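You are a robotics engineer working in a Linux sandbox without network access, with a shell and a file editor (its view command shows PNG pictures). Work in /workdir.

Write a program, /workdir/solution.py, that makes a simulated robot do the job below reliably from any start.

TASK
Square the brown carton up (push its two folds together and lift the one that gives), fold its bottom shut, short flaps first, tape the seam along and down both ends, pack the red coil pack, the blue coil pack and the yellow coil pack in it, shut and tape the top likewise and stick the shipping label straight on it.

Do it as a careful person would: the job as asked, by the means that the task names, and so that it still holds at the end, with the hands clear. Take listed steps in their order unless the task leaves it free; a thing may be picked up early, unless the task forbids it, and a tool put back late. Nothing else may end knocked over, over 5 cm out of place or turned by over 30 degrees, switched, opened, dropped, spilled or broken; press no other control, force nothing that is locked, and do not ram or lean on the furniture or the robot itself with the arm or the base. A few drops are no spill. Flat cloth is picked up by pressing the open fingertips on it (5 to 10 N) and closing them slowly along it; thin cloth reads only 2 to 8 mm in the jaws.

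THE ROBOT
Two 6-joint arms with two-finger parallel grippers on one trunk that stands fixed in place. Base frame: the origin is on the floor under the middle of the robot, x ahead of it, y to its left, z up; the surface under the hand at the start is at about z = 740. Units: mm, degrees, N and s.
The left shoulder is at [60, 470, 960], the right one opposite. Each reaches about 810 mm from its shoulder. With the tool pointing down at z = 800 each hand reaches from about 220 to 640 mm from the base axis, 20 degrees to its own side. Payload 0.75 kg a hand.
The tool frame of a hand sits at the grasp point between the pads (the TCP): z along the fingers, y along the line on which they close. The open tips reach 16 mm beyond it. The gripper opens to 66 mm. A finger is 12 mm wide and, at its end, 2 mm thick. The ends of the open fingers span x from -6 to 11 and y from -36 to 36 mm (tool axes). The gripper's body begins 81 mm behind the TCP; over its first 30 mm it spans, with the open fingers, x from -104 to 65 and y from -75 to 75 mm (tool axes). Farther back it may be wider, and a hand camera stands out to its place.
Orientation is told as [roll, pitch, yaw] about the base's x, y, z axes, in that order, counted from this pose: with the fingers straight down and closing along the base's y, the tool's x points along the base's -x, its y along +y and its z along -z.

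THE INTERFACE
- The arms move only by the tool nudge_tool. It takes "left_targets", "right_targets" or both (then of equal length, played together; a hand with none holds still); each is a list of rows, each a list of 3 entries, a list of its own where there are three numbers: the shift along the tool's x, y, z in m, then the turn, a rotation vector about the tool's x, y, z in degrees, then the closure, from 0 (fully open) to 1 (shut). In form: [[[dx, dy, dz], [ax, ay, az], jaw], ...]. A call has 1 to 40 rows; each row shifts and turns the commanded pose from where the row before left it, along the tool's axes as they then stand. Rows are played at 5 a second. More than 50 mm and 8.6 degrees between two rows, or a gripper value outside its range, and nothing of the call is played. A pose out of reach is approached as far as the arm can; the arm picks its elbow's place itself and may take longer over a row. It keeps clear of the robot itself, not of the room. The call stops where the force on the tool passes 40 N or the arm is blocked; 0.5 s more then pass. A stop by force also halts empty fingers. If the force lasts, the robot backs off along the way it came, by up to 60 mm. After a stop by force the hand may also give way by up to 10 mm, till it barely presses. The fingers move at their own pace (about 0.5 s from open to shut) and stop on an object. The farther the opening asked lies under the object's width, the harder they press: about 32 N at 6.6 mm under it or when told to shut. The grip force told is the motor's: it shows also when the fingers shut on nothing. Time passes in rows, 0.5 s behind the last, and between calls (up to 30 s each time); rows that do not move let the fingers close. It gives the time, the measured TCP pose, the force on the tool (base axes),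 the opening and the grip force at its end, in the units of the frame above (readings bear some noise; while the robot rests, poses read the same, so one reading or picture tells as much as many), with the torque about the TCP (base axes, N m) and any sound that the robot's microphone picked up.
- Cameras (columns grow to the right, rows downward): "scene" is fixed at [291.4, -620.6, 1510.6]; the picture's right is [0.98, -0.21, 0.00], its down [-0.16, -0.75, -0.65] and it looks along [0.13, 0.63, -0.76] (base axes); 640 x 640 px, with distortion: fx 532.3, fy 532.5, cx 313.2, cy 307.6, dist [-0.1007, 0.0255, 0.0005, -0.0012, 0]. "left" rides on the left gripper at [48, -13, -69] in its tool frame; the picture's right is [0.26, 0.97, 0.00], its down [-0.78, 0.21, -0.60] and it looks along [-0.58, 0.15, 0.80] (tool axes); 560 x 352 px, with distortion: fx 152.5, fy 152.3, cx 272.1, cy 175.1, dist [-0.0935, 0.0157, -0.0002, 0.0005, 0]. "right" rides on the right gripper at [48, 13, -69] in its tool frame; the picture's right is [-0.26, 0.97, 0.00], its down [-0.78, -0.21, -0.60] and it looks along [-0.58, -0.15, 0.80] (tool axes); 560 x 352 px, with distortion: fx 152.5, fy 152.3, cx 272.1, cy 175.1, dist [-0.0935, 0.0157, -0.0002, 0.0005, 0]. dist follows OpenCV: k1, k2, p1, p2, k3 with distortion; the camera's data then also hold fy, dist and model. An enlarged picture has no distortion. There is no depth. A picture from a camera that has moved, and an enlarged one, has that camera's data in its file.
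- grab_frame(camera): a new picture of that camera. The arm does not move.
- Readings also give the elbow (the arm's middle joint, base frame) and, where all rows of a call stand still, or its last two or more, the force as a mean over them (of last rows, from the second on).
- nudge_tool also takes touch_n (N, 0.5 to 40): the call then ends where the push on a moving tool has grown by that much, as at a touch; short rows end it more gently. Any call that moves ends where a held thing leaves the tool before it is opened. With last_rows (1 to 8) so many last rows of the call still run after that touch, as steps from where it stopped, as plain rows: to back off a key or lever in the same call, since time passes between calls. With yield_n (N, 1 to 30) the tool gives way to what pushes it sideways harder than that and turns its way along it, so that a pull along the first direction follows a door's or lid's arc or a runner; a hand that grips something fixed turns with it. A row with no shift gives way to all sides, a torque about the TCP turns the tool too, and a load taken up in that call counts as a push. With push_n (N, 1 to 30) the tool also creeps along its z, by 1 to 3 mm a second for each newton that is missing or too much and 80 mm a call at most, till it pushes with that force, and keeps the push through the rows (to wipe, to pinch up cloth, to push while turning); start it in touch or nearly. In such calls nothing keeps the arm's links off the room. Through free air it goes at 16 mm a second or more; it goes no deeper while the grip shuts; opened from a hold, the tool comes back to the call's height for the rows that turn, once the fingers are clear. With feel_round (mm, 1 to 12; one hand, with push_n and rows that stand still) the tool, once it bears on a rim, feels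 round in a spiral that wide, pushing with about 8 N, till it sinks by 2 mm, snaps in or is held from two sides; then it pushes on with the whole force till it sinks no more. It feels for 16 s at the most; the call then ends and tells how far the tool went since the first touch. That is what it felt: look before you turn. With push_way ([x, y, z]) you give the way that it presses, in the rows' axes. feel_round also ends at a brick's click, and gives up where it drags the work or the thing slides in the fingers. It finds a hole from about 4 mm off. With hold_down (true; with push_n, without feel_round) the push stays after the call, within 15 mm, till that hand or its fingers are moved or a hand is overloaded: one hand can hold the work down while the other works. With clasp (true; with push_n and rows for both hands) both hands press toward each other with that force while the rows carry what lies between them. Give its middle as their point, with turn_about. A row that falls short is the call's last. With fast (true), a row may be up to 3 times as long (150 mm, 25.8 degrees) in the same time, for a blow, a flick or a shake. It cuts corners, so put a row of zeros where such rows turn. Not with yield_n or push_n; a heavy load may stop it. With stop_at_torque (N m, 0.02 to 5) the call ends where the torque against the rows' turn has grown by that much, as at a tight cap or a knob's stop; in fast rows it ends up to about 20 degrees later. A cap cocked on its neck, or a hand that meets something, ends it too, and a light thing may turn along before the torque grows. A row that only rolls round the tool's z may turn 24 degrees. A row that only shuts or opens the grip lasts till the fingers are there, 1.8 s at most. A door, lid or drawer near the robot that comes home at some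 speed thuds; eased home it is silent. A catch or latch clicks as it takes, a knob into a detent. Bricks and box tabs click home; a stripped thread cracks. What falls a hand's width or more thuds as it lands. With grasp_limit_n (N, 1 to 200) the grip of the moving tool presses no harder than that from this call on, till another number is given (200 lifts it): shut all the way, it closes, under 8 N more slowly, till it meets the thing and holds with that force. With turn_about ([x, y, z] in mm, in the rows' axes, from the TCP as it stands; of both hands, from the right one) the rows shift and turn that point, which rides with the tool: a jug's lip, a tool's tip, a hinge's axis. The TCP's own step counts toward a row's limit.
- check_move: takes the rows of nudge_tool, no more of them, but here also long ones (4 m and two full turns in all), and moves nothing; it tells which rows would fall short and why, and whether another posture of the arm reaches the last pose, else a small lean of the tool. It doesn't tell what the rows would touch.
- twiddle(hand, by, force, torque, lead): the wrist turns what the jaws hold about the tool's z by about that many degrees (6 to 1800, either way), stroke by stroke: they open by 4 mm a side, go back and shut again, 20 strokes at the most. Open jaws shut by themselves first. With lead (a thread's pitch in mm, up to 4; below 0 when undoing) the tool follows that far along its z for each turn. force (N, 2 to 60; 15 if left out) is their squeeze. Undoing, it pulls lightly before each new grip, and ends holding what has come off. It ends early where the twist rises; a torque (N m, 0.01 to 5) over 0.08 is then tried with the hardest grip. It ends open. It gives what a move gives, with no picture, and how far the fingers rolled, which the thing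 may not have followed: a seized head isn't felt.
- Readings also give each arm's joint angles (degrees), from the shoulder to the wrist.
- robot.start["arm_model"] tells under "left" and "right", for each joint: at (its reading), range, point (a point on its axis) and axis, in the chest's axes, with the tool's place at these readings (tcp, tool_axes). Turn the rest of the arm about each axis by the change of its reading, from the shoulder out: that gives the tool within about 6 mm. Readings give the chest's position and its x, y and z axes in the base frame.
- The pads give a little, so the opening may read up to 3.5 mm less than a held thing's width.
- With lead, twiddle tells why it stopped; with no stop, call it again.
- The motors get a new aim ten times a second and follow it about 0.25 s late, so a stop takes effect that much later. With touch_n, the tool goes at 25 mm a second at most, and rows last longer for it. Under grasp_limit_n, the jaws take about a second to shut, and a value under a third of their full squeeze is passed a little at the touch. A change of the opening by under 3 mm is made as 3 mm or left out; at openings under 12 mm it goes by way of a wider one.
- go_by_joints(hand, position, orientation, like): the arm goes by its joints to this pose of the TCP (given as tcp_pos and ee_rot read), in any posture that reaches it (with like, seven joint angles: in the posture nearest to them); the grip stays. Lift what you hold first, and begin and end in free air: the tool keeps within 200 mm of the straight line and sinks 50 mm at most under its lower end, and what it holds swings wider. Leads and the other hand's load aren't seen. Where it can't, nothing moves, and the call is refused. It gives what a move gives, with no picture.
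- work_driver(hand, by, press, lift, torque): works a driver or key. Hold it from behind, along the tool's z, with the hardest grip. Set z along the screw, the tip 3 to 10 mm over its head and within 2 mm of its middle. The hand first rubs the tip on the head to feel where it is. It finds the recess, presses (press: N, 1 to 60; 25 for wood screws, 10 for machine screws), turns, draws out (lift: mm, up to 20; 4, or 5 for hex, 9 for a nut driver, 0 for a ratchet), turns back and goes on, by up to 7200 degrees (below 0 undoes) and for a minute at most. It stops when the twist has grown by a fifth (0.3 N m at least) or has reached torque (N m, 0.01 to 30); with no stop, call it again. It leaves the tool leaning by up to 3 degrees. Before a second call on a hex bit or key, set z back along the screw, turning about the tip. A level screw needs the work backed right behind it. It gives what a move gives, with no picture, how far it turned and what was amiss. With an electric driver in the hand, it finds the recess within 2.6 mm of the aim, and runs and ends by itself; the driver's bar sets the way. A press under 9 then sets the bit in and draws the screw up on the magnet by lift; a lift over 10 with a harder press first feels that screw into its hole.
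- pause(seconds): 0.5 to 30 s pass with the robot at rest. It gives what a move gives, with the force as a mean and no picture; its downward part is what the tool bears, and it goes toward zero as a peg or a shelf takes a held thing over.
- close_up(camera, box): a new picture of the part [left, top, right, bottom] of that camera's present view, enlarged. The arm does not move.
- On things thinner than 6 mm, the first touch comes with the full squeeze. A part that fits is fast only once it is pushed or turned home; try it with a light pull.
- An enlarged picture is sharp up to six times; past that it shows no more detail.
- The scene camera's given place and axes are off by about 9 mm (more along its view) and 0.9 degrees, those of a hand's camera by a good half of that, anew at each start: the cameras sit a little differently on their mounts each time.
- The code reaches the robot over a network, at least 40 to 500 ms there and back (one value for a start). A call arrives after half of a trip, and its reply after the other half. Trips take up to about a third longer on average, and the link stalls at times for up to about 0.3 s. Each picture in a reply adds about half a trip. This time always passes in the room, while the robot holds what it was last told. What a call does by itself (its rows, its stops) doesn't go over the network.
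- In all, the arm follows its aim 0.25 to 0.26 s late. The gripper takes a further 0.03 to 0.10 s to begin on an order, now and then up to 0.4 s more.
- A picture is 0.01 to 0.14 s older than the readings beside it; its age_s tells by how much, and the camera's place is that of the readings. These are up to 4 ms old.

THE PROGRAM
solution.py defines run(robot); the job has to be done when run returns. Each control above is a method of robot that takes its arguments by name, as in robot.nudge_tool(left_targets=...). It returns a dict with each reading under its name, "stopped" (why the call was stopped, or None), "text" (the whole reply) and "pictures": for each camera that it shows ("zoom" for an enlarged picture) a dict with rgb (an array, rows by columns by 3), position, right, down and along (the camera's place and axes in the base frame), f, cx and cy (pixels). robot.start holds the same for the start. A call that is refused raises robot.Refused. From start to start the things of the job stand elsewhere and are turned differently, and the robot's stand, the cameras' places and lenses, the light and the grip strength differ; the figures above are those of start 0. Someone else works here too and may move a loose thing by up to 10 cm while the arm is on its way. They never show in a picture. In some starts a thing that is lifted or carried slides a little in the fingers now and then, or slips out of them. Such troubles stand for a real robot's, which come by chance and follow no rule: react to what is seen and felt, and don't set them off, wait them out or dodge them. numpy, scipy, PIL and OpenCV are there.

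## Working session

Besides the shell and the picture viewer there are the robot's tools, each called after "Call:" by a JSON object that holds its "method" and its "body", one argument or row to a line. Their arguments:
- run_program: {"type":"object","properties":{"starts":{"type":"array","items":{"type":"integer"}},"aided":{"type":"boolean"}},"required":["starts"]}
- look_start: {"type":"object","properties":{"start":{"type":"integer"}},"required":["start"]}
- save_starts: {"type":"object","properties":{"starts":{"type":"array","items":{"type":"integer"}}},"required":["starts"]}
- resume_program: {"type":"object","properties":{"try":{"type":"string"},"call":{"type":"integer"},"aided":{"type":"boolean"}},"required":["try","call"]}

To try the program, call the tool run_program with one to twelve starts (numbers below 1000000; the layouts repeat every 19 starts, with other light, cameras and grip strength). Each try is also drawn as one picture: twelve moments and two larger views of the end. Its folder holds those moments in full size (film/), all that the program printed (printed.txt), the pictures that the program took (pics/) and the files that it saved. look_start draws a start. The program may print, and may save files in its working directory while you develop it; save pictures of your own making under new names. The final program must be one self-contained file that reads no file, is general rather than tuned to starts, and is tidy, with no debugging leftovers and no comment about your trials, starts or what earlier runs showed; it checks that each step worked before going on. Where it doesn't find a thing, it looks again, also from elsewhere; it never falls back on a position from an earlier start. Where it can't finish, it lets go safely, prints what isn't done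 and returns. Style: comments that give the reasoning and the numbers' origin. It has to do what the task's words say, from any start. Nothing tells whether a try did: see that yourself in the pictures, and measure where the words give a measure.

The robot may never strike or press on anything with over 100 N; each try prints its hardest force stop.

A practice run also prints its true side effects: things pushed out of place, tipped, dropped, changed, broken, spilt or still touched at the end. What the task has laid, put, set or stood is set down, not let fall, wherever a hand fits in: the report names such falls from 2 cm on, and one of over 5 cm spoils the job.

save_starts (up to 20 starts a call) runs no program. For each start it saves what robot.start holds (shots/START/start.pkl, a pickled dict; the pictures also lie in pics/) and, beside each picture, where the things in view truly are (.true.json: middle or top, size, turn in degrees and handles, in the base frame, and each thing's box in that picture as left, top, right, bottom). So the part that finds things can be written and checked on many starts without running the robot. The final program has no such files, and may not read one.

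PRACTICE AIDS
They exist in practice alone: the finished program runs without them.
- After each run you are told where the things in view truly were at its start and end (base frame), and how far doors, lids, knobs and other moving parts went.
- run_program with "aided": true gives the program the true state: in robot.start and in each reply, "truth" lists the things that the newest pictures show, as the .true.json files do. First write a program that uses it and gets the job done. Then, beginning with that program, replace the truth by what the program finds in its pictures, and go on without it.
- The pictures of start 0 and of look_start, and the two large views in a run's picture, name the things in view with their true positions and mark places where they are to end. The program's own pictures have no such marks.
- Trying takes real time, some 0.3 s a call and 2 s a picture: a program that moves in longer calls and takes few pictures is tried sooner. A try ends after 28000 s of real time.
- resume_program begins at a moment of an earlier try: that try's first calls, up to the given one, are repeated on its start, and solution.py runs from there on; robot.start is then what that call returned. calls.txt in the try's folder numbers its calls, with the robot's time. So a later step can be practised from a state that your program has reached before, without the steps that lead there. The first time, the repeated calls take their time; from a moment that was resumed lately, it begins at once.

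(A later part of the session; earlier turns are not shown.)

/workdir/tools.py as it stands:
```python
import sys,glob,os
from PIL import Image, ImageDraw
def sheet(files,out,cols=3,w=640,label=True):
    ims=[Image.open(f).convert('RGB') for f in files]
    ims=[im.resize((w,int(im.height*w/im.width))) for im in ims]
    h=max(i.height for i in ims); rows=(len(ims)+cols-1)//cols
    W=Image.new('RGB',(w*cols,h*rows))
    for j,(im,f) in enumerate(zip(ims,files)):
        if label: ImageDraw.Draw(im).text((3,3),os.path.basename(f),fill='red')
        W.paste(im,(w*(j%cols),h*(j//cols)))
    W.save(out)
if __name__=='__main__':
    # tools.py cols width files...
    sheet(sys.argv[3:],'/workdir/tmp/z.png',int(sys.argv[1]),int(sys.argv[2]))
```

```bash
cd /workdir && cat solution.py && cat src/steps.py
```

```text
import sys; sys.path.insert(0,'/workdir/src')
from steps import *
def run(robot):
    b=Bot(robot,'/workdir/runs/034_start5/state_stand.pkl'); M,K=b.extra['pose']
    fold(b,M,K); M,K=carton(b); b.save('shut')
from dev import *
def sin(a): return math.sin(math.radians(a))
def cos(a): return math.cos(math.radians(a))
def hook(P,d,lean,down=-Z):
    R=frame(down*cos(lean)+d*sin(lean),x=-d*cos(lean)+down*sin(lean))
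    return P+R[:,0]*6-R[:,2]*16,R
def stick(P,d,lean,x):
    R=frame(-Z*cos(lean)+d*sin(lean),x=x); return P-R[:,2]*16-R[:,0]*2.5,R
TIP=V(0,0,16)
def carton(b,fresh=True):
    """centre M and axes [e,n,bottom] from truth"""
    if type(b.robot).__name__=='Dry': return b.extra['pose']
    T={t['name'][13:]:V(*t.get('centre',t.get('top'))) for t in b.call('grab_frame',camera='scene')['truth'] if t['name'].startswith('brown carton')}
    model={'':V(0,-77,0),'left wall':V(-112,0,0),'right wall':V(112,0,0),'back wall':V(0,77,0),'inside':V(0,0,44.5)}
    k=[n for n in model if n in T]; A=np.array([model[n] for n in k]); B=np.array([T[n] for n in k])
    R=Rot.align_vectors(B-B.mean(0),A-A.mean(0))[0].as_matrix(); M=B.mean(0)-R@A.mean(0)
    i=np.abs(R[2]).argmax(); R=Rot.align_vectors([Z*np.sign(R[2,i])],[R[:,i]])[0].as_matrix()@R
    log('carton',M,'e',R[:,0].round(2)*100,'bottom',R[:,2].round(2)*100,len(k),'res',np.abs(A@R.T+M-B).max().round(1)); b.extra['pose']=(M,R); return M,R
def square(b):
    c=b.T['brown carton']; e=hd(c['yaw']); O=V(*c['centre']); O[2]=740
    A=O-110*e; C=O+260*e
    L=lambda s,z=0,t=16: hook(A+e*s+Z*(z+17*sin(t)),e,t); R=lambda s,z=0: hook(C-e*s+Z*(z+9),-e,33)
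    b.move(left=L(-12,60),right=R(-12,60))
    b.move(left=L(-8,-2),right=R(-8,-3),step=10)
    b.move(left=L(6,-2),right=R(8,-3),step=3)
    b.push['right']=(-e*12,V(-6,0,16)); b.go('right',settle=3)
    c=b.T['brown carton']; e=hd(c['yaw']); O=V(*c['centre']); O[2]=740; A=O-110*e; B=O+110*e+4*Z
    def d(t): return e*cos(t)+Z*sin(t)
    def arc(t): return hook(B+150*d(t),-e,np.interp(t,[20,70,85,140],[33,8,0,-25]))
    def swing(a0,a1,N,left=None,T=0):
        m=(a0+a1)/2; b.push['right']=(-d(m)*N+d(m+90)*T,V(-6,0,16)); w=[arc(t) for t in np.linspace(a0,a1,5)]
        b.move(right=w,left=None if left is None else [L(2,0,t) for t in np.linspace(*left,5)],step=6); b.angles(f'aim {a1}')
    swing(4,12,16); swing(14,30,10); swing(34,50,8,(16,30)); swing(54,72,8)
    b.path('left',[(b.goal['left'][0]-e*25+Z*30,None),(b.goal['left'][0]-e*145+Z*190,None)])
    swing(74,90,6); swing(94,110,5); swing(114,126,4,T=3); swing(128,136,3,T=5)
    b.call('pause',seconds=10); b.angles('held')
    del b.push['right']; b.path('right',[arc(t) for t in range(130,84,-5)],step=8)
    b.by('right',e*90+Z*20); b.angles('released')
    b.extra['pose']=(O+79*Z,np.stack([e,Z,np.cross(e,Z)],1))
def tumble(b,M,K,M1,K1,P,down,beta=83,F=10,jaw=.15):
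    """carton at M with axes K goes to M1,K1; P contact middle and down (camera side) in the carton's axes"""
    def hands(M,K,gap=0): return {h:hook(M+K@(P+X*s*(114+gap)+down*-8.5),-s*K[:,0],beta,K@down)+(jaw,) for h,s in SIDE.items()}
    def moves(poses,**k): b.move(**{h:[hands(*p)[h] for p in poses] for h in SIDE},**k)
    def squeeze(K):
        for h,s in SIDE.items(): b.push[h]=(-s*K[:,0]*F+Z*1.1,TIP)
    w=rv(K1@K.T); poses=[(V(*M[:2],max(M[2]+30,880)),K)]
    for t in np.linspace(0,1,7)[1:]: poses.append((V(*(M+(M1-M)*t)[:2],915 if t<1 else max(M1[2]+30,860)),rm(w*t)@K))
    b.travel(**{h:[hands(*p)[h] for p in [(M+Z*30,K,40),(M,K)]+poses+[(M1,K1),(M1+Z*40,K1,50)]] for h in SIDE},above=880)
    moves([(M,K,20),(M,K,0)],step=8)
    squeeze(K); moves([(M,K,0)],settle=4); b.show('left'); b.show('right')
    for p in poses: squeeze(p[1]); moves([p],step=12)
    b.angles('turned')
    moves([(M1-Z*4,K1)],step=6,settle=1); b.show('left'); b.show('right')
    b.push.clear(); moves([(M1,K1,15),(M1+Z*40,K1,45)],step=8); b.extra['pose']=(M1,K1)
def fork(P,d,lean,out,roll,finger,width=66):
    """hand with its jaws along `out`, rolled; P = tip of the outer (+1) or inner (-1) finger"""
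    c=out*cos(roll)+Z*sin(roll); down=out*sin(roll)-Z*cos(roll)
    R=frame(down*cos(lean)+d*sin(lean),x=-d*cos(lean)+down*sin(lean))
    return P-finger*c*(width/2+1)-R[:,2]*16-R[:,0]*2.5,R,1-width/66
def fold(b,M,K):
    e=K[:,0]; f=np.cross(Z,e); O=M+Z*51
    def short(s,a,r,gap=0): return O-Z*4+s*e*110+r*(Z*cos(a)-s*e*sin(a))+(10+gap)*(s*e*cos(a)+Z*sin(a))
    def long(s,a,r,along,gap=0): return O+e*along+s*f*75+r*(Z*cos(a)-s*f*sin(a))+(5+4*sin(a)+gap)*(s*f*cos(a)+Z*sin(a))
    L=lambda a,r,n,gap=0: fork(short(-1,a,r,gap)+f*n,e,35,f,0,0,0)
    R=lambda a,r,n,gap=0: fork(short(1,a,r,gap)+f*n,-e,32,f,35,-1)
    b.travel(left=[L(0,80,10,50),L(0,55,10,10),L(120,50,-35)],right=[R(0,65,50,60),R(0,55,50,10),R(100,52,50),R(100,52,0)],above=M[2]+60)
    b.move(left=L(0,55,10,10),right=R(0,55,50,10),step=15)
    for a0,a1 in ((0,50),(55,100)):
        for h,s in SIDE.items(): b.push[h]=((-s*e*cos(a1)-Z*sin(a1))*1,TIP)
        A=np.linspace(a0,a1,6); b.move(left=[L(a,55-a/25,10) for a in A],right=[R(a,55-a/25,50) for a in A],step=8); b.angles(f'short {a1}')
    b.go('left',*L(105,50,-38),step=10); b.push['left']=((-e*.5-Z*.87)*10,TIP); b.go('left',*L(120,48,-38),step=5,settle=3); b.angles('anchor'); b.show('left'); b.show('right')
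    b.snap(O,500); b.look('right')
    I=short(1,100,51); along=(I-O)@e
    b.push['right']=(-Z*2-f*2,TIP)
    for n in (30,10): b.go('right',*fork(I+f*n,-e,32,f,35,-1),step=6); b.angles(f'n {n}')
    b.show('right'); b.snap(O,500)
    b.push['right']=(-Z*4-f*2,TIP)
    b.path('right',[fork(long(1,a,r,along),-e,32,f,ro,1) for a,r,ro in ((45,45,32),(60,47,18),(75,47,8))],step=6); b.angles('75')
    b.push['right']=(-Z*10,TIP); b.go('right',*fork(long(1,90,45,along),-e,32,f,0,1),step=6)
    b.go('right',*fork(long(1,90,45,along),-e,32,f,0,1,0),step=4); b.angles('far shut'); b.show('right'); b.snap(O,500)
    del b.push['left']; b.path('left',[L(100,50,-38),L(70,60,-30),L(20,70,-20,50)],step=12); b.angles('left off')
    H=lambda a,r,along,gap=0: fork(long(-1,a,r,along,gap),e,35,-f,0,1)
    b.path('left',[H(0,58,-160,14),H(0,58,-65,14)],step=15)
    b.push['left']=(f*2-Z,TIP); b.path('left',[H(a,58-a/5,-65) for a in range(0,61,10)],step=8); b.angles('near 60')
    b.push['left']=(-Z*14,TIP); b.path('left',[H(a,58-a/5,-65) for a in range(70,91,10)],step=8,settle=2); b.angles('near shut'); b.show('left')
    del b.push['right']; b.by('right',Z*40+e*30); b.by('right',Z*60+e*120); b.angles('held'); b.show('left'); b.snap(O,500)
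```

```bash
cd /workdir && cat src/dev.py && cat last.sh && cat dry.py
```

```text
"""development helpers (never part of the final program)"""
import json, math, time, pickle, os, sys
import numpy as np
from scipy.spatial.transform import Rotation as Rot
np.set_printoptions(precision=1, suppress=True, linewidth=200)
DOWN = np.diag([-1.0, 1.0, -1.0])
X, Y, Z = np.eye(3)
def V(*a): return np.array(a, float)
def unit(v): v=np.asarray(v,float); return v/np.linalg.norm(v)
def rot(axis, deg): return Rot.from_rotvec(unit(axis)*math.radians(deg)).as_matrix()
def rv(R): return np.degrees(Rot.from_matrix(R).as_rotvec())
def rm(v): return Rot.from_rotvec(np.radians(v)).as_matrix()
def from_rpy(rpy): return Rot.from_euler('xyz', rpy, degrees=True).as_matrix() @ DOWN
def to_rpy(R): return Rot.from_matrix(R @ DOWN).as_euler('xyz', degrees=True)
def hd(deg): return V(math.cos(math.radians(deg)), math.sin(math.radians(deg)), 0)
def frame(z, y=None, x=None):
    z=unit(z)
    if y is not None:
        y=unit(y-z*(z@y)); x=np.cross(y,z)
    else:
        x=unit(x-z*(z@x)); y=np.cross(z,x)
    return np.stack([x,y,z],1)
SIDE={'left':-1,'right':1}
SH={'left':V(60,470,960),'right':V(60,-470,960)}
UP,FORE,HAND,BEND=305.9,300.0,199.7,11.25
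LIM=np.array([[-175,175],[-104,70],[2,178],[-175,175],[-105,126],[-175,175]],float)
def fk(h,q,full=False):
    s=SIDE[h]
    R0=rot(Z,s*q[0]); el=SH[h]+R0@rot(Y,q[1]+BEND)@V(0,0,UP)
    R2=R0@rot(Y,q[1]+q[2]); wr=el+R2@V(0,0,FORE)
    R=R2@rot(Z,s*q[3])@rot(Y,q[4])@rot(Z,s*q[5])
    p=wr+R[:,2]*HAND
    return (p,R,el,wr) if full else (p,R)
def ik(h,p,R,near=None):
    """all postures, nearest to `near` first"""
    s=SIDE[h]; w=p-R[:,2]*HAND-SH[h]; d=np.linalg.norm(w)
    if d>UP+FORE-1: return []
    q0=math.degrees(math.atan2(w[1],w[0])); a=math.degrees(math.atan2(math.hypot(w[0],w[1]),w[2]))
    b=math.degrees(math.acos(np.clip((UP**2+d*d-FORE**2)/(2*UP*d),-1,1))); c=math.degrees(math.acos(np.clip((FORE**2+d*d-UP**2)/(2*FORE*d),-1,1)))
    q1=a-b-BEND; q2=a+c-q1
    M=(rot(Z,q0)@rot(Y,q1+q2)).T@R; out=[]
    for sg in (1,-1):
        q4=sg*math.degrees(math.acos(np.clip(M[2,2],-1,1)))
        q3=math.degrees(math.atan2(sg*M[1,2],sg*M[0,2])); q5=math.degrees(math.atan2(sg*M[2,1],-sg*M[2,0]))
        out.append(V(s*q0,q1,q2,s*q3,q4,s*q5))
    if near is not None: out.sort(key=lambda q: np.abs(q-near).sum())
    return out
def margin(q): return np.minimum(q-LIM[:,0],LIM[:,1]-q).min()
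_log=None
def log(*a):
    global _log
    if _log is None: _log=open('log.txt','a')
    print(*a,file=_log,flush=True)
BAND=V(.13,1.0,.35,.25,.22,.25)
STIFF=V(200,80,155,46,107,22)
OFFS={5:{'left':V(.47,.13,-.3,-1.47,.38,1.18),'right':V(-.65,-.03,.22,1.84,-.89,-5.3)},
      15:{'left':V(-.29,-.11,.07,1.35,-.43,-2.6),'right':V(.43,.21,-.3,-.28,-.4,-1.05)}}
def tilt(d,a,x=None):
    """tool leaning by a degrees from straight down toward horizontal d; camera trails"""
    return frame(-Z*math.cos(math.radians(a))+d*math.sin(math.radians(a)),x=(-d-Z*1e-3 if a<80 else -Z) if x is None else x)
def tcp(tip,R): return tip-R[:,2]*16
BODY=np.array([[-6,36,16],[-6,-36,16],[11,36,16],[11,-36,16],[25,75,-81],[25,-75,-81],[-25,75,-81],[-25,-75,-81],[65,0,-60],[-104,0,-81],[-130,0,-110],[-130,0,-160]],float)
def lowest(p,R): return p[2]+(BODY@R[2]).min()
def follow(h,q,w):
    """worst margin (deg) along a path begun in posture q"""
    worst=min(margin(q),30)
    for a,c in zip(w,w[1:]):
        r=rv(a[1].T@c[1]); n=int(max(np.linalg.norm(c[0]-a[0])/25,np.linalg.norm(r)/5))+1
        for t in np.linspace(0,1,n+1)[1:]:
            qs=ik(h,a[0]+(c[0]-a[0])*t,a[1]@rm(r*t),q)
            if not qs: return -99
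            worst=min(worst,margin(qs[0]),35-np.abs(qs[0]-q).max()); q=qs[0]
    return worst
class Bot:
    def __init__(s,robot,state=None,start=None):
        s.robot=robot; s.n=0; s.r=None; s.T={}; s.extra={}; s.load={}; s.push={}; s.pushed={}
        if state:
            d=pickle.load(open(state,'rb')); s.__dict__.update(d); s.robot=robot
            s.take(robot.start); log('resumed',state,s.n)
        else:
            s.take(robot.start); s.cam0={k:v for k,v in robot.start['pictures']['scene'].items() if k!='rgb'}
            s.off=OFFS[start]; s.cmd={h:s.read(h) for h in SIDE}; s.jaw={h:0.0 for h in SIDE}
            s.qg={h:s.q(h) for h in SIDE}; s.lead={h:np.zeros(6) for h in SIDE}; s.goal={h:s.pose(h) for h in SIDE}
    def save(s,name=''):
        pickle.dump({k:v for k,v in s.__dict__.items() if k!='robot'},open(f'state_{name or s.n}.pkl','wb')); log('## checkpoint',name,'call',s.n)
    def take(s,r):
        if 'time' in r: s.r={k:v for k,v in r.items() if k!='pictures'}
        for t in r.get('truth') or []: s.T[t['name']]=t
    def call(s,name,**k):
        if type(s.robot).__name__=='Dry':
            s.n+=1
            for h in SIDE:
                s.r[h+'_tcp_pos']=s.cmd[h][0]; s.r[h+'_ee_rot']=to_rpy(s.cmd[h][1]); s.r[h+'_joint angles']=np.insert(s.qg[h],2,0)
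            return {'text':'','stopped':None,'pictures':{c:None for c in ('left','right','scene','zoom')}}
        s.n+=1; r=getattr(s.robot,name)(**k); s.take(r); return r
    def read(s,h): return V(*s.r[h+'_tcp_pos']),from_rpy(s.r[h+'_ee_rot'])
    def q(s,h):
        q=np.delete(V(*s.r[h+'_joint angles']),2); qs=ik(h,*s.read(h),q)
        return (qs[0] if qs and abs(q[4])>10 else q)+s.off[h]
    def pose(s,h): return fk(h,s.q(h))
    def force(s,h): return V(*s.r[h+'_ft_force'])
    def width(s,h): return s.r[h+'_gripper_width']
    def show(s,h,tag=''):
        p,R=s.pose(h); log(f"[{s.n}]",tag,h[0],p,'err',p-s.goal[h][0],rv(R@s.goal[h][1].T),'F',s.force(h).round(0),'w',s.width(h),'q',s.q(h).round(0))
    def angles(s,tag=''):
        c=s.T.get('brown carton',{}); A={n[13:]:round(t['now']) for n,t in s.T.items() if 'now' in t}
        log(f'[{s.n}]',tag,'carton',c.get('centre'),c.get('yaw'),c.get('tilt'),'wall',A.get('left wall'),*[f"{e} LRFB {[A.get(w+' '+e+' flap') for w in ('left','right','front','back')]}" for e in ('bottom','top')])
    def move(s,left=None,right=None,step=30,turn=7,settle=0,may_stop=False,**opt):
        """each hand: list of (p,R[,jaw]) true waypoints (None keeps), equal length"""
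        paths={h:w for h,w in (('left',left),('right',right)) if w is not None}
        paths={h:([w] if isinstance(w,tuple) else w) for h,w in paths.items()}
        cur={h:(s.goal[h][0],s.goal[h][1],s.jaw[h]) for h in paths}; seq={h:[] for h in paths}
        for i in range(len(next(iter(paths.values())))):
            nxt={}; hint={}
            for h in paths:
                w=tuple(paths[h][i])+(None,)*3; nxt[h]=tuple(c if a is None else a for a,c in zip(w,cur[h])); hint[h]=w[3]
            n=max(1,*[math.ceil(max(np.linalg.norm(nxt[h][0]-cur[h][0])/step,np.linalg.norm(rv(cur[h][1].T@nxt[h][1]))/min(turn,5.5))-1e-6) for h in paths])
            for h in paths:
                (p0,R0,j0),(p1,R1,j1)=cur[h],nxt[h]; a=rv(R0.T@R1)
                if hint[h] is None: seq[h]+=[(p0+(p1-p0)*k/n,R0@rm(a*k/n),j1,None) for k in range(1,n+1)]
                else:
                    q0=seq[h][-1][3] if seq[h] else s.qg[h]; seq[h]+=[fk(h,q)+(j1,q) for q in np.linspace(q0,hint[h],n+1)[1:]]
            cur=nxt
        for h in paths: seq[h]+=[seq[h][-1]]*settle
        N=len(next(iter(seq.values()))); plan={h:[] for h in paths}
        for h in paths:
            q=s.qg[h]; lead=s.lead[h]
            for k,(p,R,j,qh) in enumerate(seq[h]):
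                qs=ik(h,p,R,q) if qh is None else [qh]
                if not qs or margin(qs[0])<0 or np.abs(qs[0]-q).max()>60:
                    log('!! ik trouble',h,k,N,p,q,qs[0] if qs else None); raise RuntimeError('ik')
                lead=np.clip(lead+(qs[0]-q)/0.25,-1,1); q=qs[0]
                tq=np.zeros(6)
                if h in s.load: tq+=torques(h,q,p+R@s.load[h][1],Z*s.load[h][0])
                if h in s.push: F0=s.pushed.get(h,0*Z); tq+=torques(h,q,p+R@s.push[h][1],F0+(s.push[h][0]-F0)*min(1,(k+1)/min(N,5)))
                plan[h].append((fk(h,q-s.off[h]+lead*BAND+np.degrees(tq/STIFF)),q,lead,(p,R),j))
            s.pushed[h]=s.push[h][0] if h in s.push else 0*Z
        for a in range(0,N,40):
            args=dict(opt); first={h:s.cmd[h] for h in paths}
            for h in paths:
                p,R=s.cmd[h]; rows=[]
                for (p1,R1),s.qg[h],s.lead[h],s.goal[h],s.jaw[h] in plan[h][a:a+40]:
                    rows.append([(R.T@(p1-p)/1000).tolist(),rv(R.T@R1).tolist(),float(s.jaw[h])]); p,R=p1,R1
                args[h+'_targets']=rows; s.cmd[h]=(p,R)
            r=s.call('nudge_tool',**args)
            notes=[l for l in r['text'].split('\n') if not any(l.startswith(k) for k in ('time','left_','right_','chest','stops so far')) and l and 'joints allow' not in l]
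            if notes: log(f'[{s.n}] note:',' | '.join(notes)[:300])
            if r['stopped']:
                for h in paths: s.cmd[h]=s.read(h); s.qg[h]=s.q(h); s.goal[h]=s.pose(h); s.lead[h]=np.zeros(6); s.pushed[h]=0*Z
                if not may_stop: raise RuntimeError('stopped')
                return r['stopped']
    def go(s,h,p=None,R=None,jaw=None,**k): return s.move(**{h:(p,R,jaw)},**k)
    def path(s,h,w,**k): return s.move(**{h:w},**k)
    def by(s,h,d,**k): return s.go(h,s.goal[h][0]+V(*d),**k)
    def joints(s,h,p,R,like=None):
        q=ik(h,p,R,s.qg[h] if like is None else like); q=[a for a in q if margin(a)>0][0]; pc,Rc=fk(h,q-s.off[h])
        r=s.call('go_by_joints',hand=h,position=pc.tolist(),orientation=to_rpy(Rc).tolist(),like=np.insert(q-s.off[h],2,0).tolist())
        s.cmd[h]=(pc,Rc); s.qg[h]=q; s.goal[h]=(p,R); s.lead[h]=np.zeros(6)
        if r['stopped']: log('joints stopped',r['stopped'])
    def jgo(s,h,p,R,like=None,speed=4,**k):
        q0=s.qg[h]; q1=[a for a in ik(h,p,R,q0 if like is None else V(*like)) if margin(a)>0][0]; n=int(np.abs(q1-q0).sum()/speed/1.5)+1
        return s.path(h,[fk(h,q0+(q1-q0)*i/n) for i in range(1,n+1)],step=45,turn=9,**k)
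    def travel(s,left=None,right=None,above=0,**k):
        """free move to the first pose of each list, in the posture that suits the rest"""
        W={h:([w] if isinstance(w,tuple) else w) for h,w in (('left',left),('right',right)) if w is not None}; Q={}
        for h,w in W.items():
            c=[(follow(h,q,w)-np.abs(q-s.qg[h]).sum()/100,q) for q in ik(h,*w[0][:2])]
            if not c or max(a for a,_ in c)<-8: log('!! no posture',h,[(round(a),q) for a,q in c]); raise RuntimeError('posture')
            Q[h]=max(c,key=lambda a:a[0])[1]
        n=int(max(np.abs(Q[h]-s.qg[h]).sum()/9 for h in W))+2; out={}
        for h,w in W.items():
            q0=s.qg[h]; w0,w1=fk(h,q0,1)[3],fk(h,Q[h],1)[3]; rows=[]
            l0,l1=(min(above,lowest(*fk(h,q))) for q in (q0,Q[h]))
            for t in np.linspace(0,1,n+1)[1:]:
                q=q0+(Q[h]-q0)*t; wr=w0+(w1-w0)*t; need=min(above,l0+t*600,l1+(1-t)*600)
                for _ in range(6):
                    a=ik(h,wr-Z*HAND,DOWN)
                    if not a: wr=SH[h]+(wr-SH[h])*.98; continue
                    q[:3]=a[0][:3]; wr=wr+Z*max(0,need-lowest(*fk(h,q)))
                rows.append(fk(h,q)+((w[0][2] if len(w[0])>2 else None),q))
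            out[h]=rows
        r=s.move(**out,step=45,turn=9,**k)
        for h in W:
            if np.abs(s.q(h)-Q[h]).max()>25 and type(s.robot).__name__!='Dry': log('!! posture differs',h,s.q(h),Q[h])
        return r
    def look(s,cam): return s.call('grab_frame',camera=cam)['pictures'][cam]
    def zoom(s,cam,box): return s.call('close_up',camera=cam,box=[int(v) for v in box])['pictures']['zoom']
    def snap(s,p,size=400):
        c=s.cam0; d=V(*p)-c['position']; z=d@c['along']; x,y=d@c['right']/z,d@c['down']/z; r2=x*x+y*y; k=1+c['dist'][0]*r2+c['dist'][1]*r2*r2
        u,v=c['cx']+c['f']*x*k,c['cy']+c['f']*y*k; w=min(size/2/z*c['f'],319); u=np.clip(u,w,639-w); v=np.clip(v,w,639-w)
        return s.zoom('scene',[u-w,v-w,u+w,v+w])
    def gun(s,h='right',tag=''):
        g=s.T['red tape gun']; p,R=s.pose(h); c=V(*g['centre']); hp=V(*g['handles'][0])
        log(f'[{s.n}]',tag,'gun',c,g['yaw'],g['tilt'],'in tool',R.T@(c-p),'phi',round(math.degrees(math.atan2((c-hp)@R[:,2],(c-hp)@R[:,0]))),'yaw',round(math.degrees(math.asin((c-hp)@R[:,1]/np.linalg.norm(c-hp)))+11),'w',s.width(h),'F',s.force(h).round(0),'err',p-s.goal[h][0],*[(k,v) for k,v in g.items() if k not in('name','centre','yaw','tilt','size','handles','box','foot_top_z')])
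    def held(s,h='right'):
        g=s.T['red tape gun']; p,R=s.pose(h); c=R.T@(V(*g['centre'])-p); d=c-R.T@(V(*g['handles'][0])-p)
        return hold(math.degrees(math.atan2(d[2],d[0])),c)
    def aim(s,h,campos,target,xhint):
        a=unit(V(-.58,-.15*SIDE[h],.8)); R=frame(unit(target-campos),x=xhint)@frame(a,x=X).T
        return campos-R@V(48,13*SIDE[h],-69),R
def gun_axes(d,lean):
    w=np.cross(Z,d); l=math.radians(lean); u=-Z*math.cos(l)+d*math.sin(l); return np.stack([u,np.cross(w,u),w],1)
def hold(phi,c):
    f=math.radians(phi); u=V(math.cos(f),0,math.sin(f)); w=V(math.sin(f),0,-math.cos(f)); G=np.stack([u,np.cross(w,u),w],1)
    return G,V(*c)+G@V(141,-50,0)
def gun_pose(H,roller,d,lean):
    R=gun_axes(d,lean)@H[0].T; return roller-R@H[1],R
def axes(h,q):
    s=SIDE[h]; R0=rot(Z,s*q[0]); el=SH[h]+R0@rot(Y,q[1]+BEND)@V(0,0,UP); R2=R0@rot(Y,q[1]+q[2]); wr=el+R2@V(0,0,FORE)
    R3=R2@rot(Z,s*q[3]); R=R3@rot(Y,q[4])@rot(Z,s*q[5])
    return np.array([s*Z,R0[:,1],R0[:,1],s*R2[:,2],R3[:,1],s*R[:,2]]),np.array([SH[h],SH[h],el,wr,wr,wr])
def torques(h,q,p,F,M=np.zeros(3)):
    A,P=axes(h,q); return (A*(np.cross((p-P)/1000,F)+M)).sum(1)

def gun_state(b):
    """true roller centre and axes from truth"""
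    g=b.T['red tape gun']; p,R=b.pose('right'); G,_=b.held(); c=V(*g['centre']); d=c-V(*g['handles'][0]); G=R@G
    G=Rot.align_vectors([unit(d),G[:,2]],[unit(V(93,18,0)),Z],weights=[100,1])[0].as_matrix()
    return c+G@V(141,-50,0),G
#!/bin/bash
# show log of the last run, make a sheet of its pictures (G = grep pattern on names)
d=$(ls -d /workdir/runs/* | tail -1); echo $d; cut -c1-${W:-330} $d/log.txt | tail -n ${N:-100}; tail -n 5 $d/printed.txt
fs=$(ls $d/pics/*.png | grep -v "/000_" | grep -E "${G:-.}" | tail -n ${P:-12}); [ -n "$fs" ] && python3 /workdir/tools.py ${1:-3} ${2:-420} $fs
import sys,os,pickle,runpy,json,glob
sys.path.insert(0,'/workdir/src'); os.chdir('/workdir/tmp')
if os.path.exists('log.txt'): os.remove('log.txt')
import dev
class Dry: start={}
R=Dry
if len(sys.argv)>1:
    R.start=pickle.load(open(f'/workdir/shots/{sys.argv[1]}/start.pkl','rb')); R.start['truth']=[]
    for f in glob.glob(f'/workdir/shots/{sys.argv[1]}/pics/*.true.json'):
        d=json.load(open(f)); R.start['truth']+=d if isinstance(d,list) else d['things']
    if sys.argv[1]=='5': R.start['truth'].append({'name':'red tape gun','centre':[351,-566,769],'yaw':-90,'tilt':0,'handles':[[333,-473,769]]})
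try: runpy.run_path('/workdir/solution.py')['run'](R()); print('dry ok')
except Exception as e:
    import traceback; print([l.strip() for l in traceback.format_exc().split('\n') if 'solution.py' in l],repr(e)); os.system('tail -n 1 log.txt'); sys.exit(1)
```

Call:
{"method": "resume_program", "body": {
  "try": "034_start5",
  "call": 31,
  "aided": true
}}

```text
start 5: the program crashed; ended at 87 s after 4 calls; force stops 1, the hardest at 40 N; side effects: order carton left is still touched; order carton left bottom is still touched; order carton right bottom is still touched; picture: runs/036_start5/film.png
truly, at the start (base frame, mm): brown carton middle [412.0, -144.0, 742.0], turned -83.0 degrees; red coil pack middle [423.0, 302.0, 766.0], turned -88.0 degrees; brown carton inside top [368.0, -150.0, 819.0], turned -83.0 degrees; blue coil pack middle [425.0, 214.0, 766.0], turned -90.0 degrees; yellow coil pack middle [426.0, 126.0, 766.0], turned -87.0 degrees; shipping label middle [619.0, -307.0, 815.0], turned -84.0 degrees; grey pack tray middle [425.0, 214.0, 747.0], turned -89.0 degrees; brown carton front bottom flap middle [324.0, -156.0, 742.0], turned to 0.0 degrees (shut 90.0, open 0.0); brown carton left bottom flap middle [324.0, -121.0, 749.0], turned to 0.0 degrees (shut 90.0, open 0.0); brown carton left wall middle [408.0, -110.0, 749.0], turned to 2.0 degrees (shut 90.0, open 0.0); brown carton back bottom flap middle [344.0, -305.0, 751.0], turned to 0.2 degrees (shut 90.0, open 0.0); brown carton back wall middle [432.0, -293.0, 751.0], turned to 178.0 degrees (shut 90.0, open 0.0); blue work shirt middle [625.0, 288.0, 784.0], its own corners (two of the hem, then the upper outer ends) [[533.0, 280.0, 743.0], [636.0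, 306.0, 742.0], [545.0, 164.0, 752.0], [558.0, 347.0, 741.0]], the middle of its top edge [734.0, 257.0, 745.0], 12% lying open; brown carton right wall middle [436.0, -328.0, 744.0], turned to 2.0 degrees (shut 90.0, open 0.0); brown carton left top flap middle [492.0, -99.0, 749.0], turned to 0.0 degrees (shut 90.0, open 0.0); brown carton front top flap middle [501.0, -133.0, 742.0], turned to 0.0 degrees (shut 90.0, open 0.0)
truly, at the end (base frame, mm): brown carton middle [359.0, -179.0, 867.0], turned -93.0 degrees; red coil pack middle [423.0, 302.0, 766.0], turned -88.0 degrees; brown carton inside top [438.0, -182.0, 909.0], turned -93.0 degrees; blue coil pack middle [425.0, 214.0, 766.0], turned -90.0 degrees; yellow coil pack middle [426.0, 126.0, 766.0], turned -87.0 degrees; shipping label middle [619.0, -307.0, 815.0], turned -84.0 degrees; brown carton left bottom flap middle [436.0, -34.0, 949.0], turned to 3.1 degrees (shut 90.0, open 0.0); brown carton left wall middle [432.0, -32.0, 865.0], turned to 120.5 degrees (shut 90.0, open 0.0); brown carton right bottom flap middle [413.0, -230.0, 938.0], turned to 47.4 degrees (shut 90.0, open 0.0); brown carton back bottom flap middle [499.0, -109.0, 951.0], turned to -1.4 degrees (shut 90.0, open 0.0); brown carton right wall middle [423.0, -255.0, 865.0], turned to 120.5 degrees (shut 90.0, open 0.0); brown carton back wall middle [495.0, -109.0, 862.0], turned to 59.5 degrees (shut 90.0, open 0.0); brown carton front bottom flap middle [344.0, -178.0, 951.0], turned to -29.0 degrees (shut 90.0, open 0.0); brown carton left top flap middle [427.0, -28.0, 780.0], turned to -7.1 degrees (shut 90.0, open 0.0); brown carton back top flap middle [481.0, -108.0, 776.0], turned to 18.3 degrees (shut 90.0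, open 0.0); brown carton front top flap middle [355.0, -178.0, 778.0], turned to -1.4 degrees (shut 90.0, open 0.0)
truly, parts that move: brown carton front bottom flap turns from 90 (shut) to 0 (open) degrees: 0 at the start, -29.1 to 0.1 on the way, -29 at the end; brown carton left bottom flap turns from 90 (shut) to 0 (open) degrees: 0 at the start, 0 to 15 on the way, 3.1 at the end; brown carton left wall turns from 90 (shut) to 0 (open) degrees: 2 at the start, 2 to 120.5 on the way, 120.5 at the end; brown carton back bottom flap turns from 90 (shut) to 0 (open) degrees: 0.2 at the start, -3.8 to 0.3 on the way, -1.4 at the end; brown carton back wall turns from 90 (shut) to 0 (open) degrees: 178 at the start, 59.5 to 178 on the way, 59.5 at the end; brown carton right wall turns from 90 (shut) to 0 (open) degrees: 2 at the start, 2 to 120.5 on the way, 120.5 at the end; brown carton left top flap turns from 90 (shut) to 0 (open) degrees: 0 at the start, -7.1 to 0 on the way, -7.1 at the end; brown carton front top flap turns from 90 (shut) to 0 (open) degrees: 0 at the start, -1.4 to 1 on the way, -1.4 at the end
Traceback (most recent call last):
  File "solution.py", line 5, in run
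    fold(b,M,K); M,K=carton(b); b.save('shut')
    ~~~~^^^^^^^
  File "/workdir/src/steps.py", line 70, in fold
    A=np.linspace(a0,a1,6); b.move(left=[L(a,55-a/25,10) for a in A],right=[R(a,55-a/25,50) for a in A],step=8); b.angles(f'short {a1}')
                            ~~~~~~^^^^^^^^^^^^^^^^^^^^^^^^^^^^^^^^^^^^^^^^^^^^^^^^^^^^^^^^^^^^^^^^^^^^^^^^^^^^^
  File "/workdir/src/dev.py", line 150, in move
    if not may_stop: raise RuntimeError('stopped')
                     ^^^^^^^^^^^^^^^^^^^^^^^^^^^^^
RuntimeError: stopped
```

```bash
cd /workdir && W=250 ./last.sh 3 500; cat runs/036_start5/calls.txt | tail -8 | cut -c1-200
```

```text
/workdir/runs/036_start5
resumed /workdir/runs/034_start5/state_stand.pkl 31
[34] short 50 carton [327.0, -165.0, 868.0] -92.0 91 wall 113 bottom LRFB [15, 38, -15, -4] top LRFB [0, 0, 1, 6]
[35] note: stopped in row 11 (right hand): the force on the tool passed its limit at 40 N (the readings are from after the stop); the commanded pose is now the measured one
                            ~~~~~~^^^^^^^^^^^^^^^^^^^^^^^^^^^^^^^^^^^^^^^^^^^^^^^^^^^^^^^^^^^^^^^^^^^^^^^^^^^^^
  File "/workdir/src/dev.py", line 150, in move
    if not may_stop: raise RuntimeError('stopped')
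                     ^^^^^^^^^^^^^^^^^^^^^^^^^^^^^
RuntimeError: stopped
28 70.1 s nudge_tool
29 72.5 s nudge_tool
30 72.6 s close_up
31 72.8 s grab_frame
32 79.7 s nudge_tool
33 81.1 s nudge_tool
34 84.1 s nudge_tool
35 87.2 s nudge_tool
```

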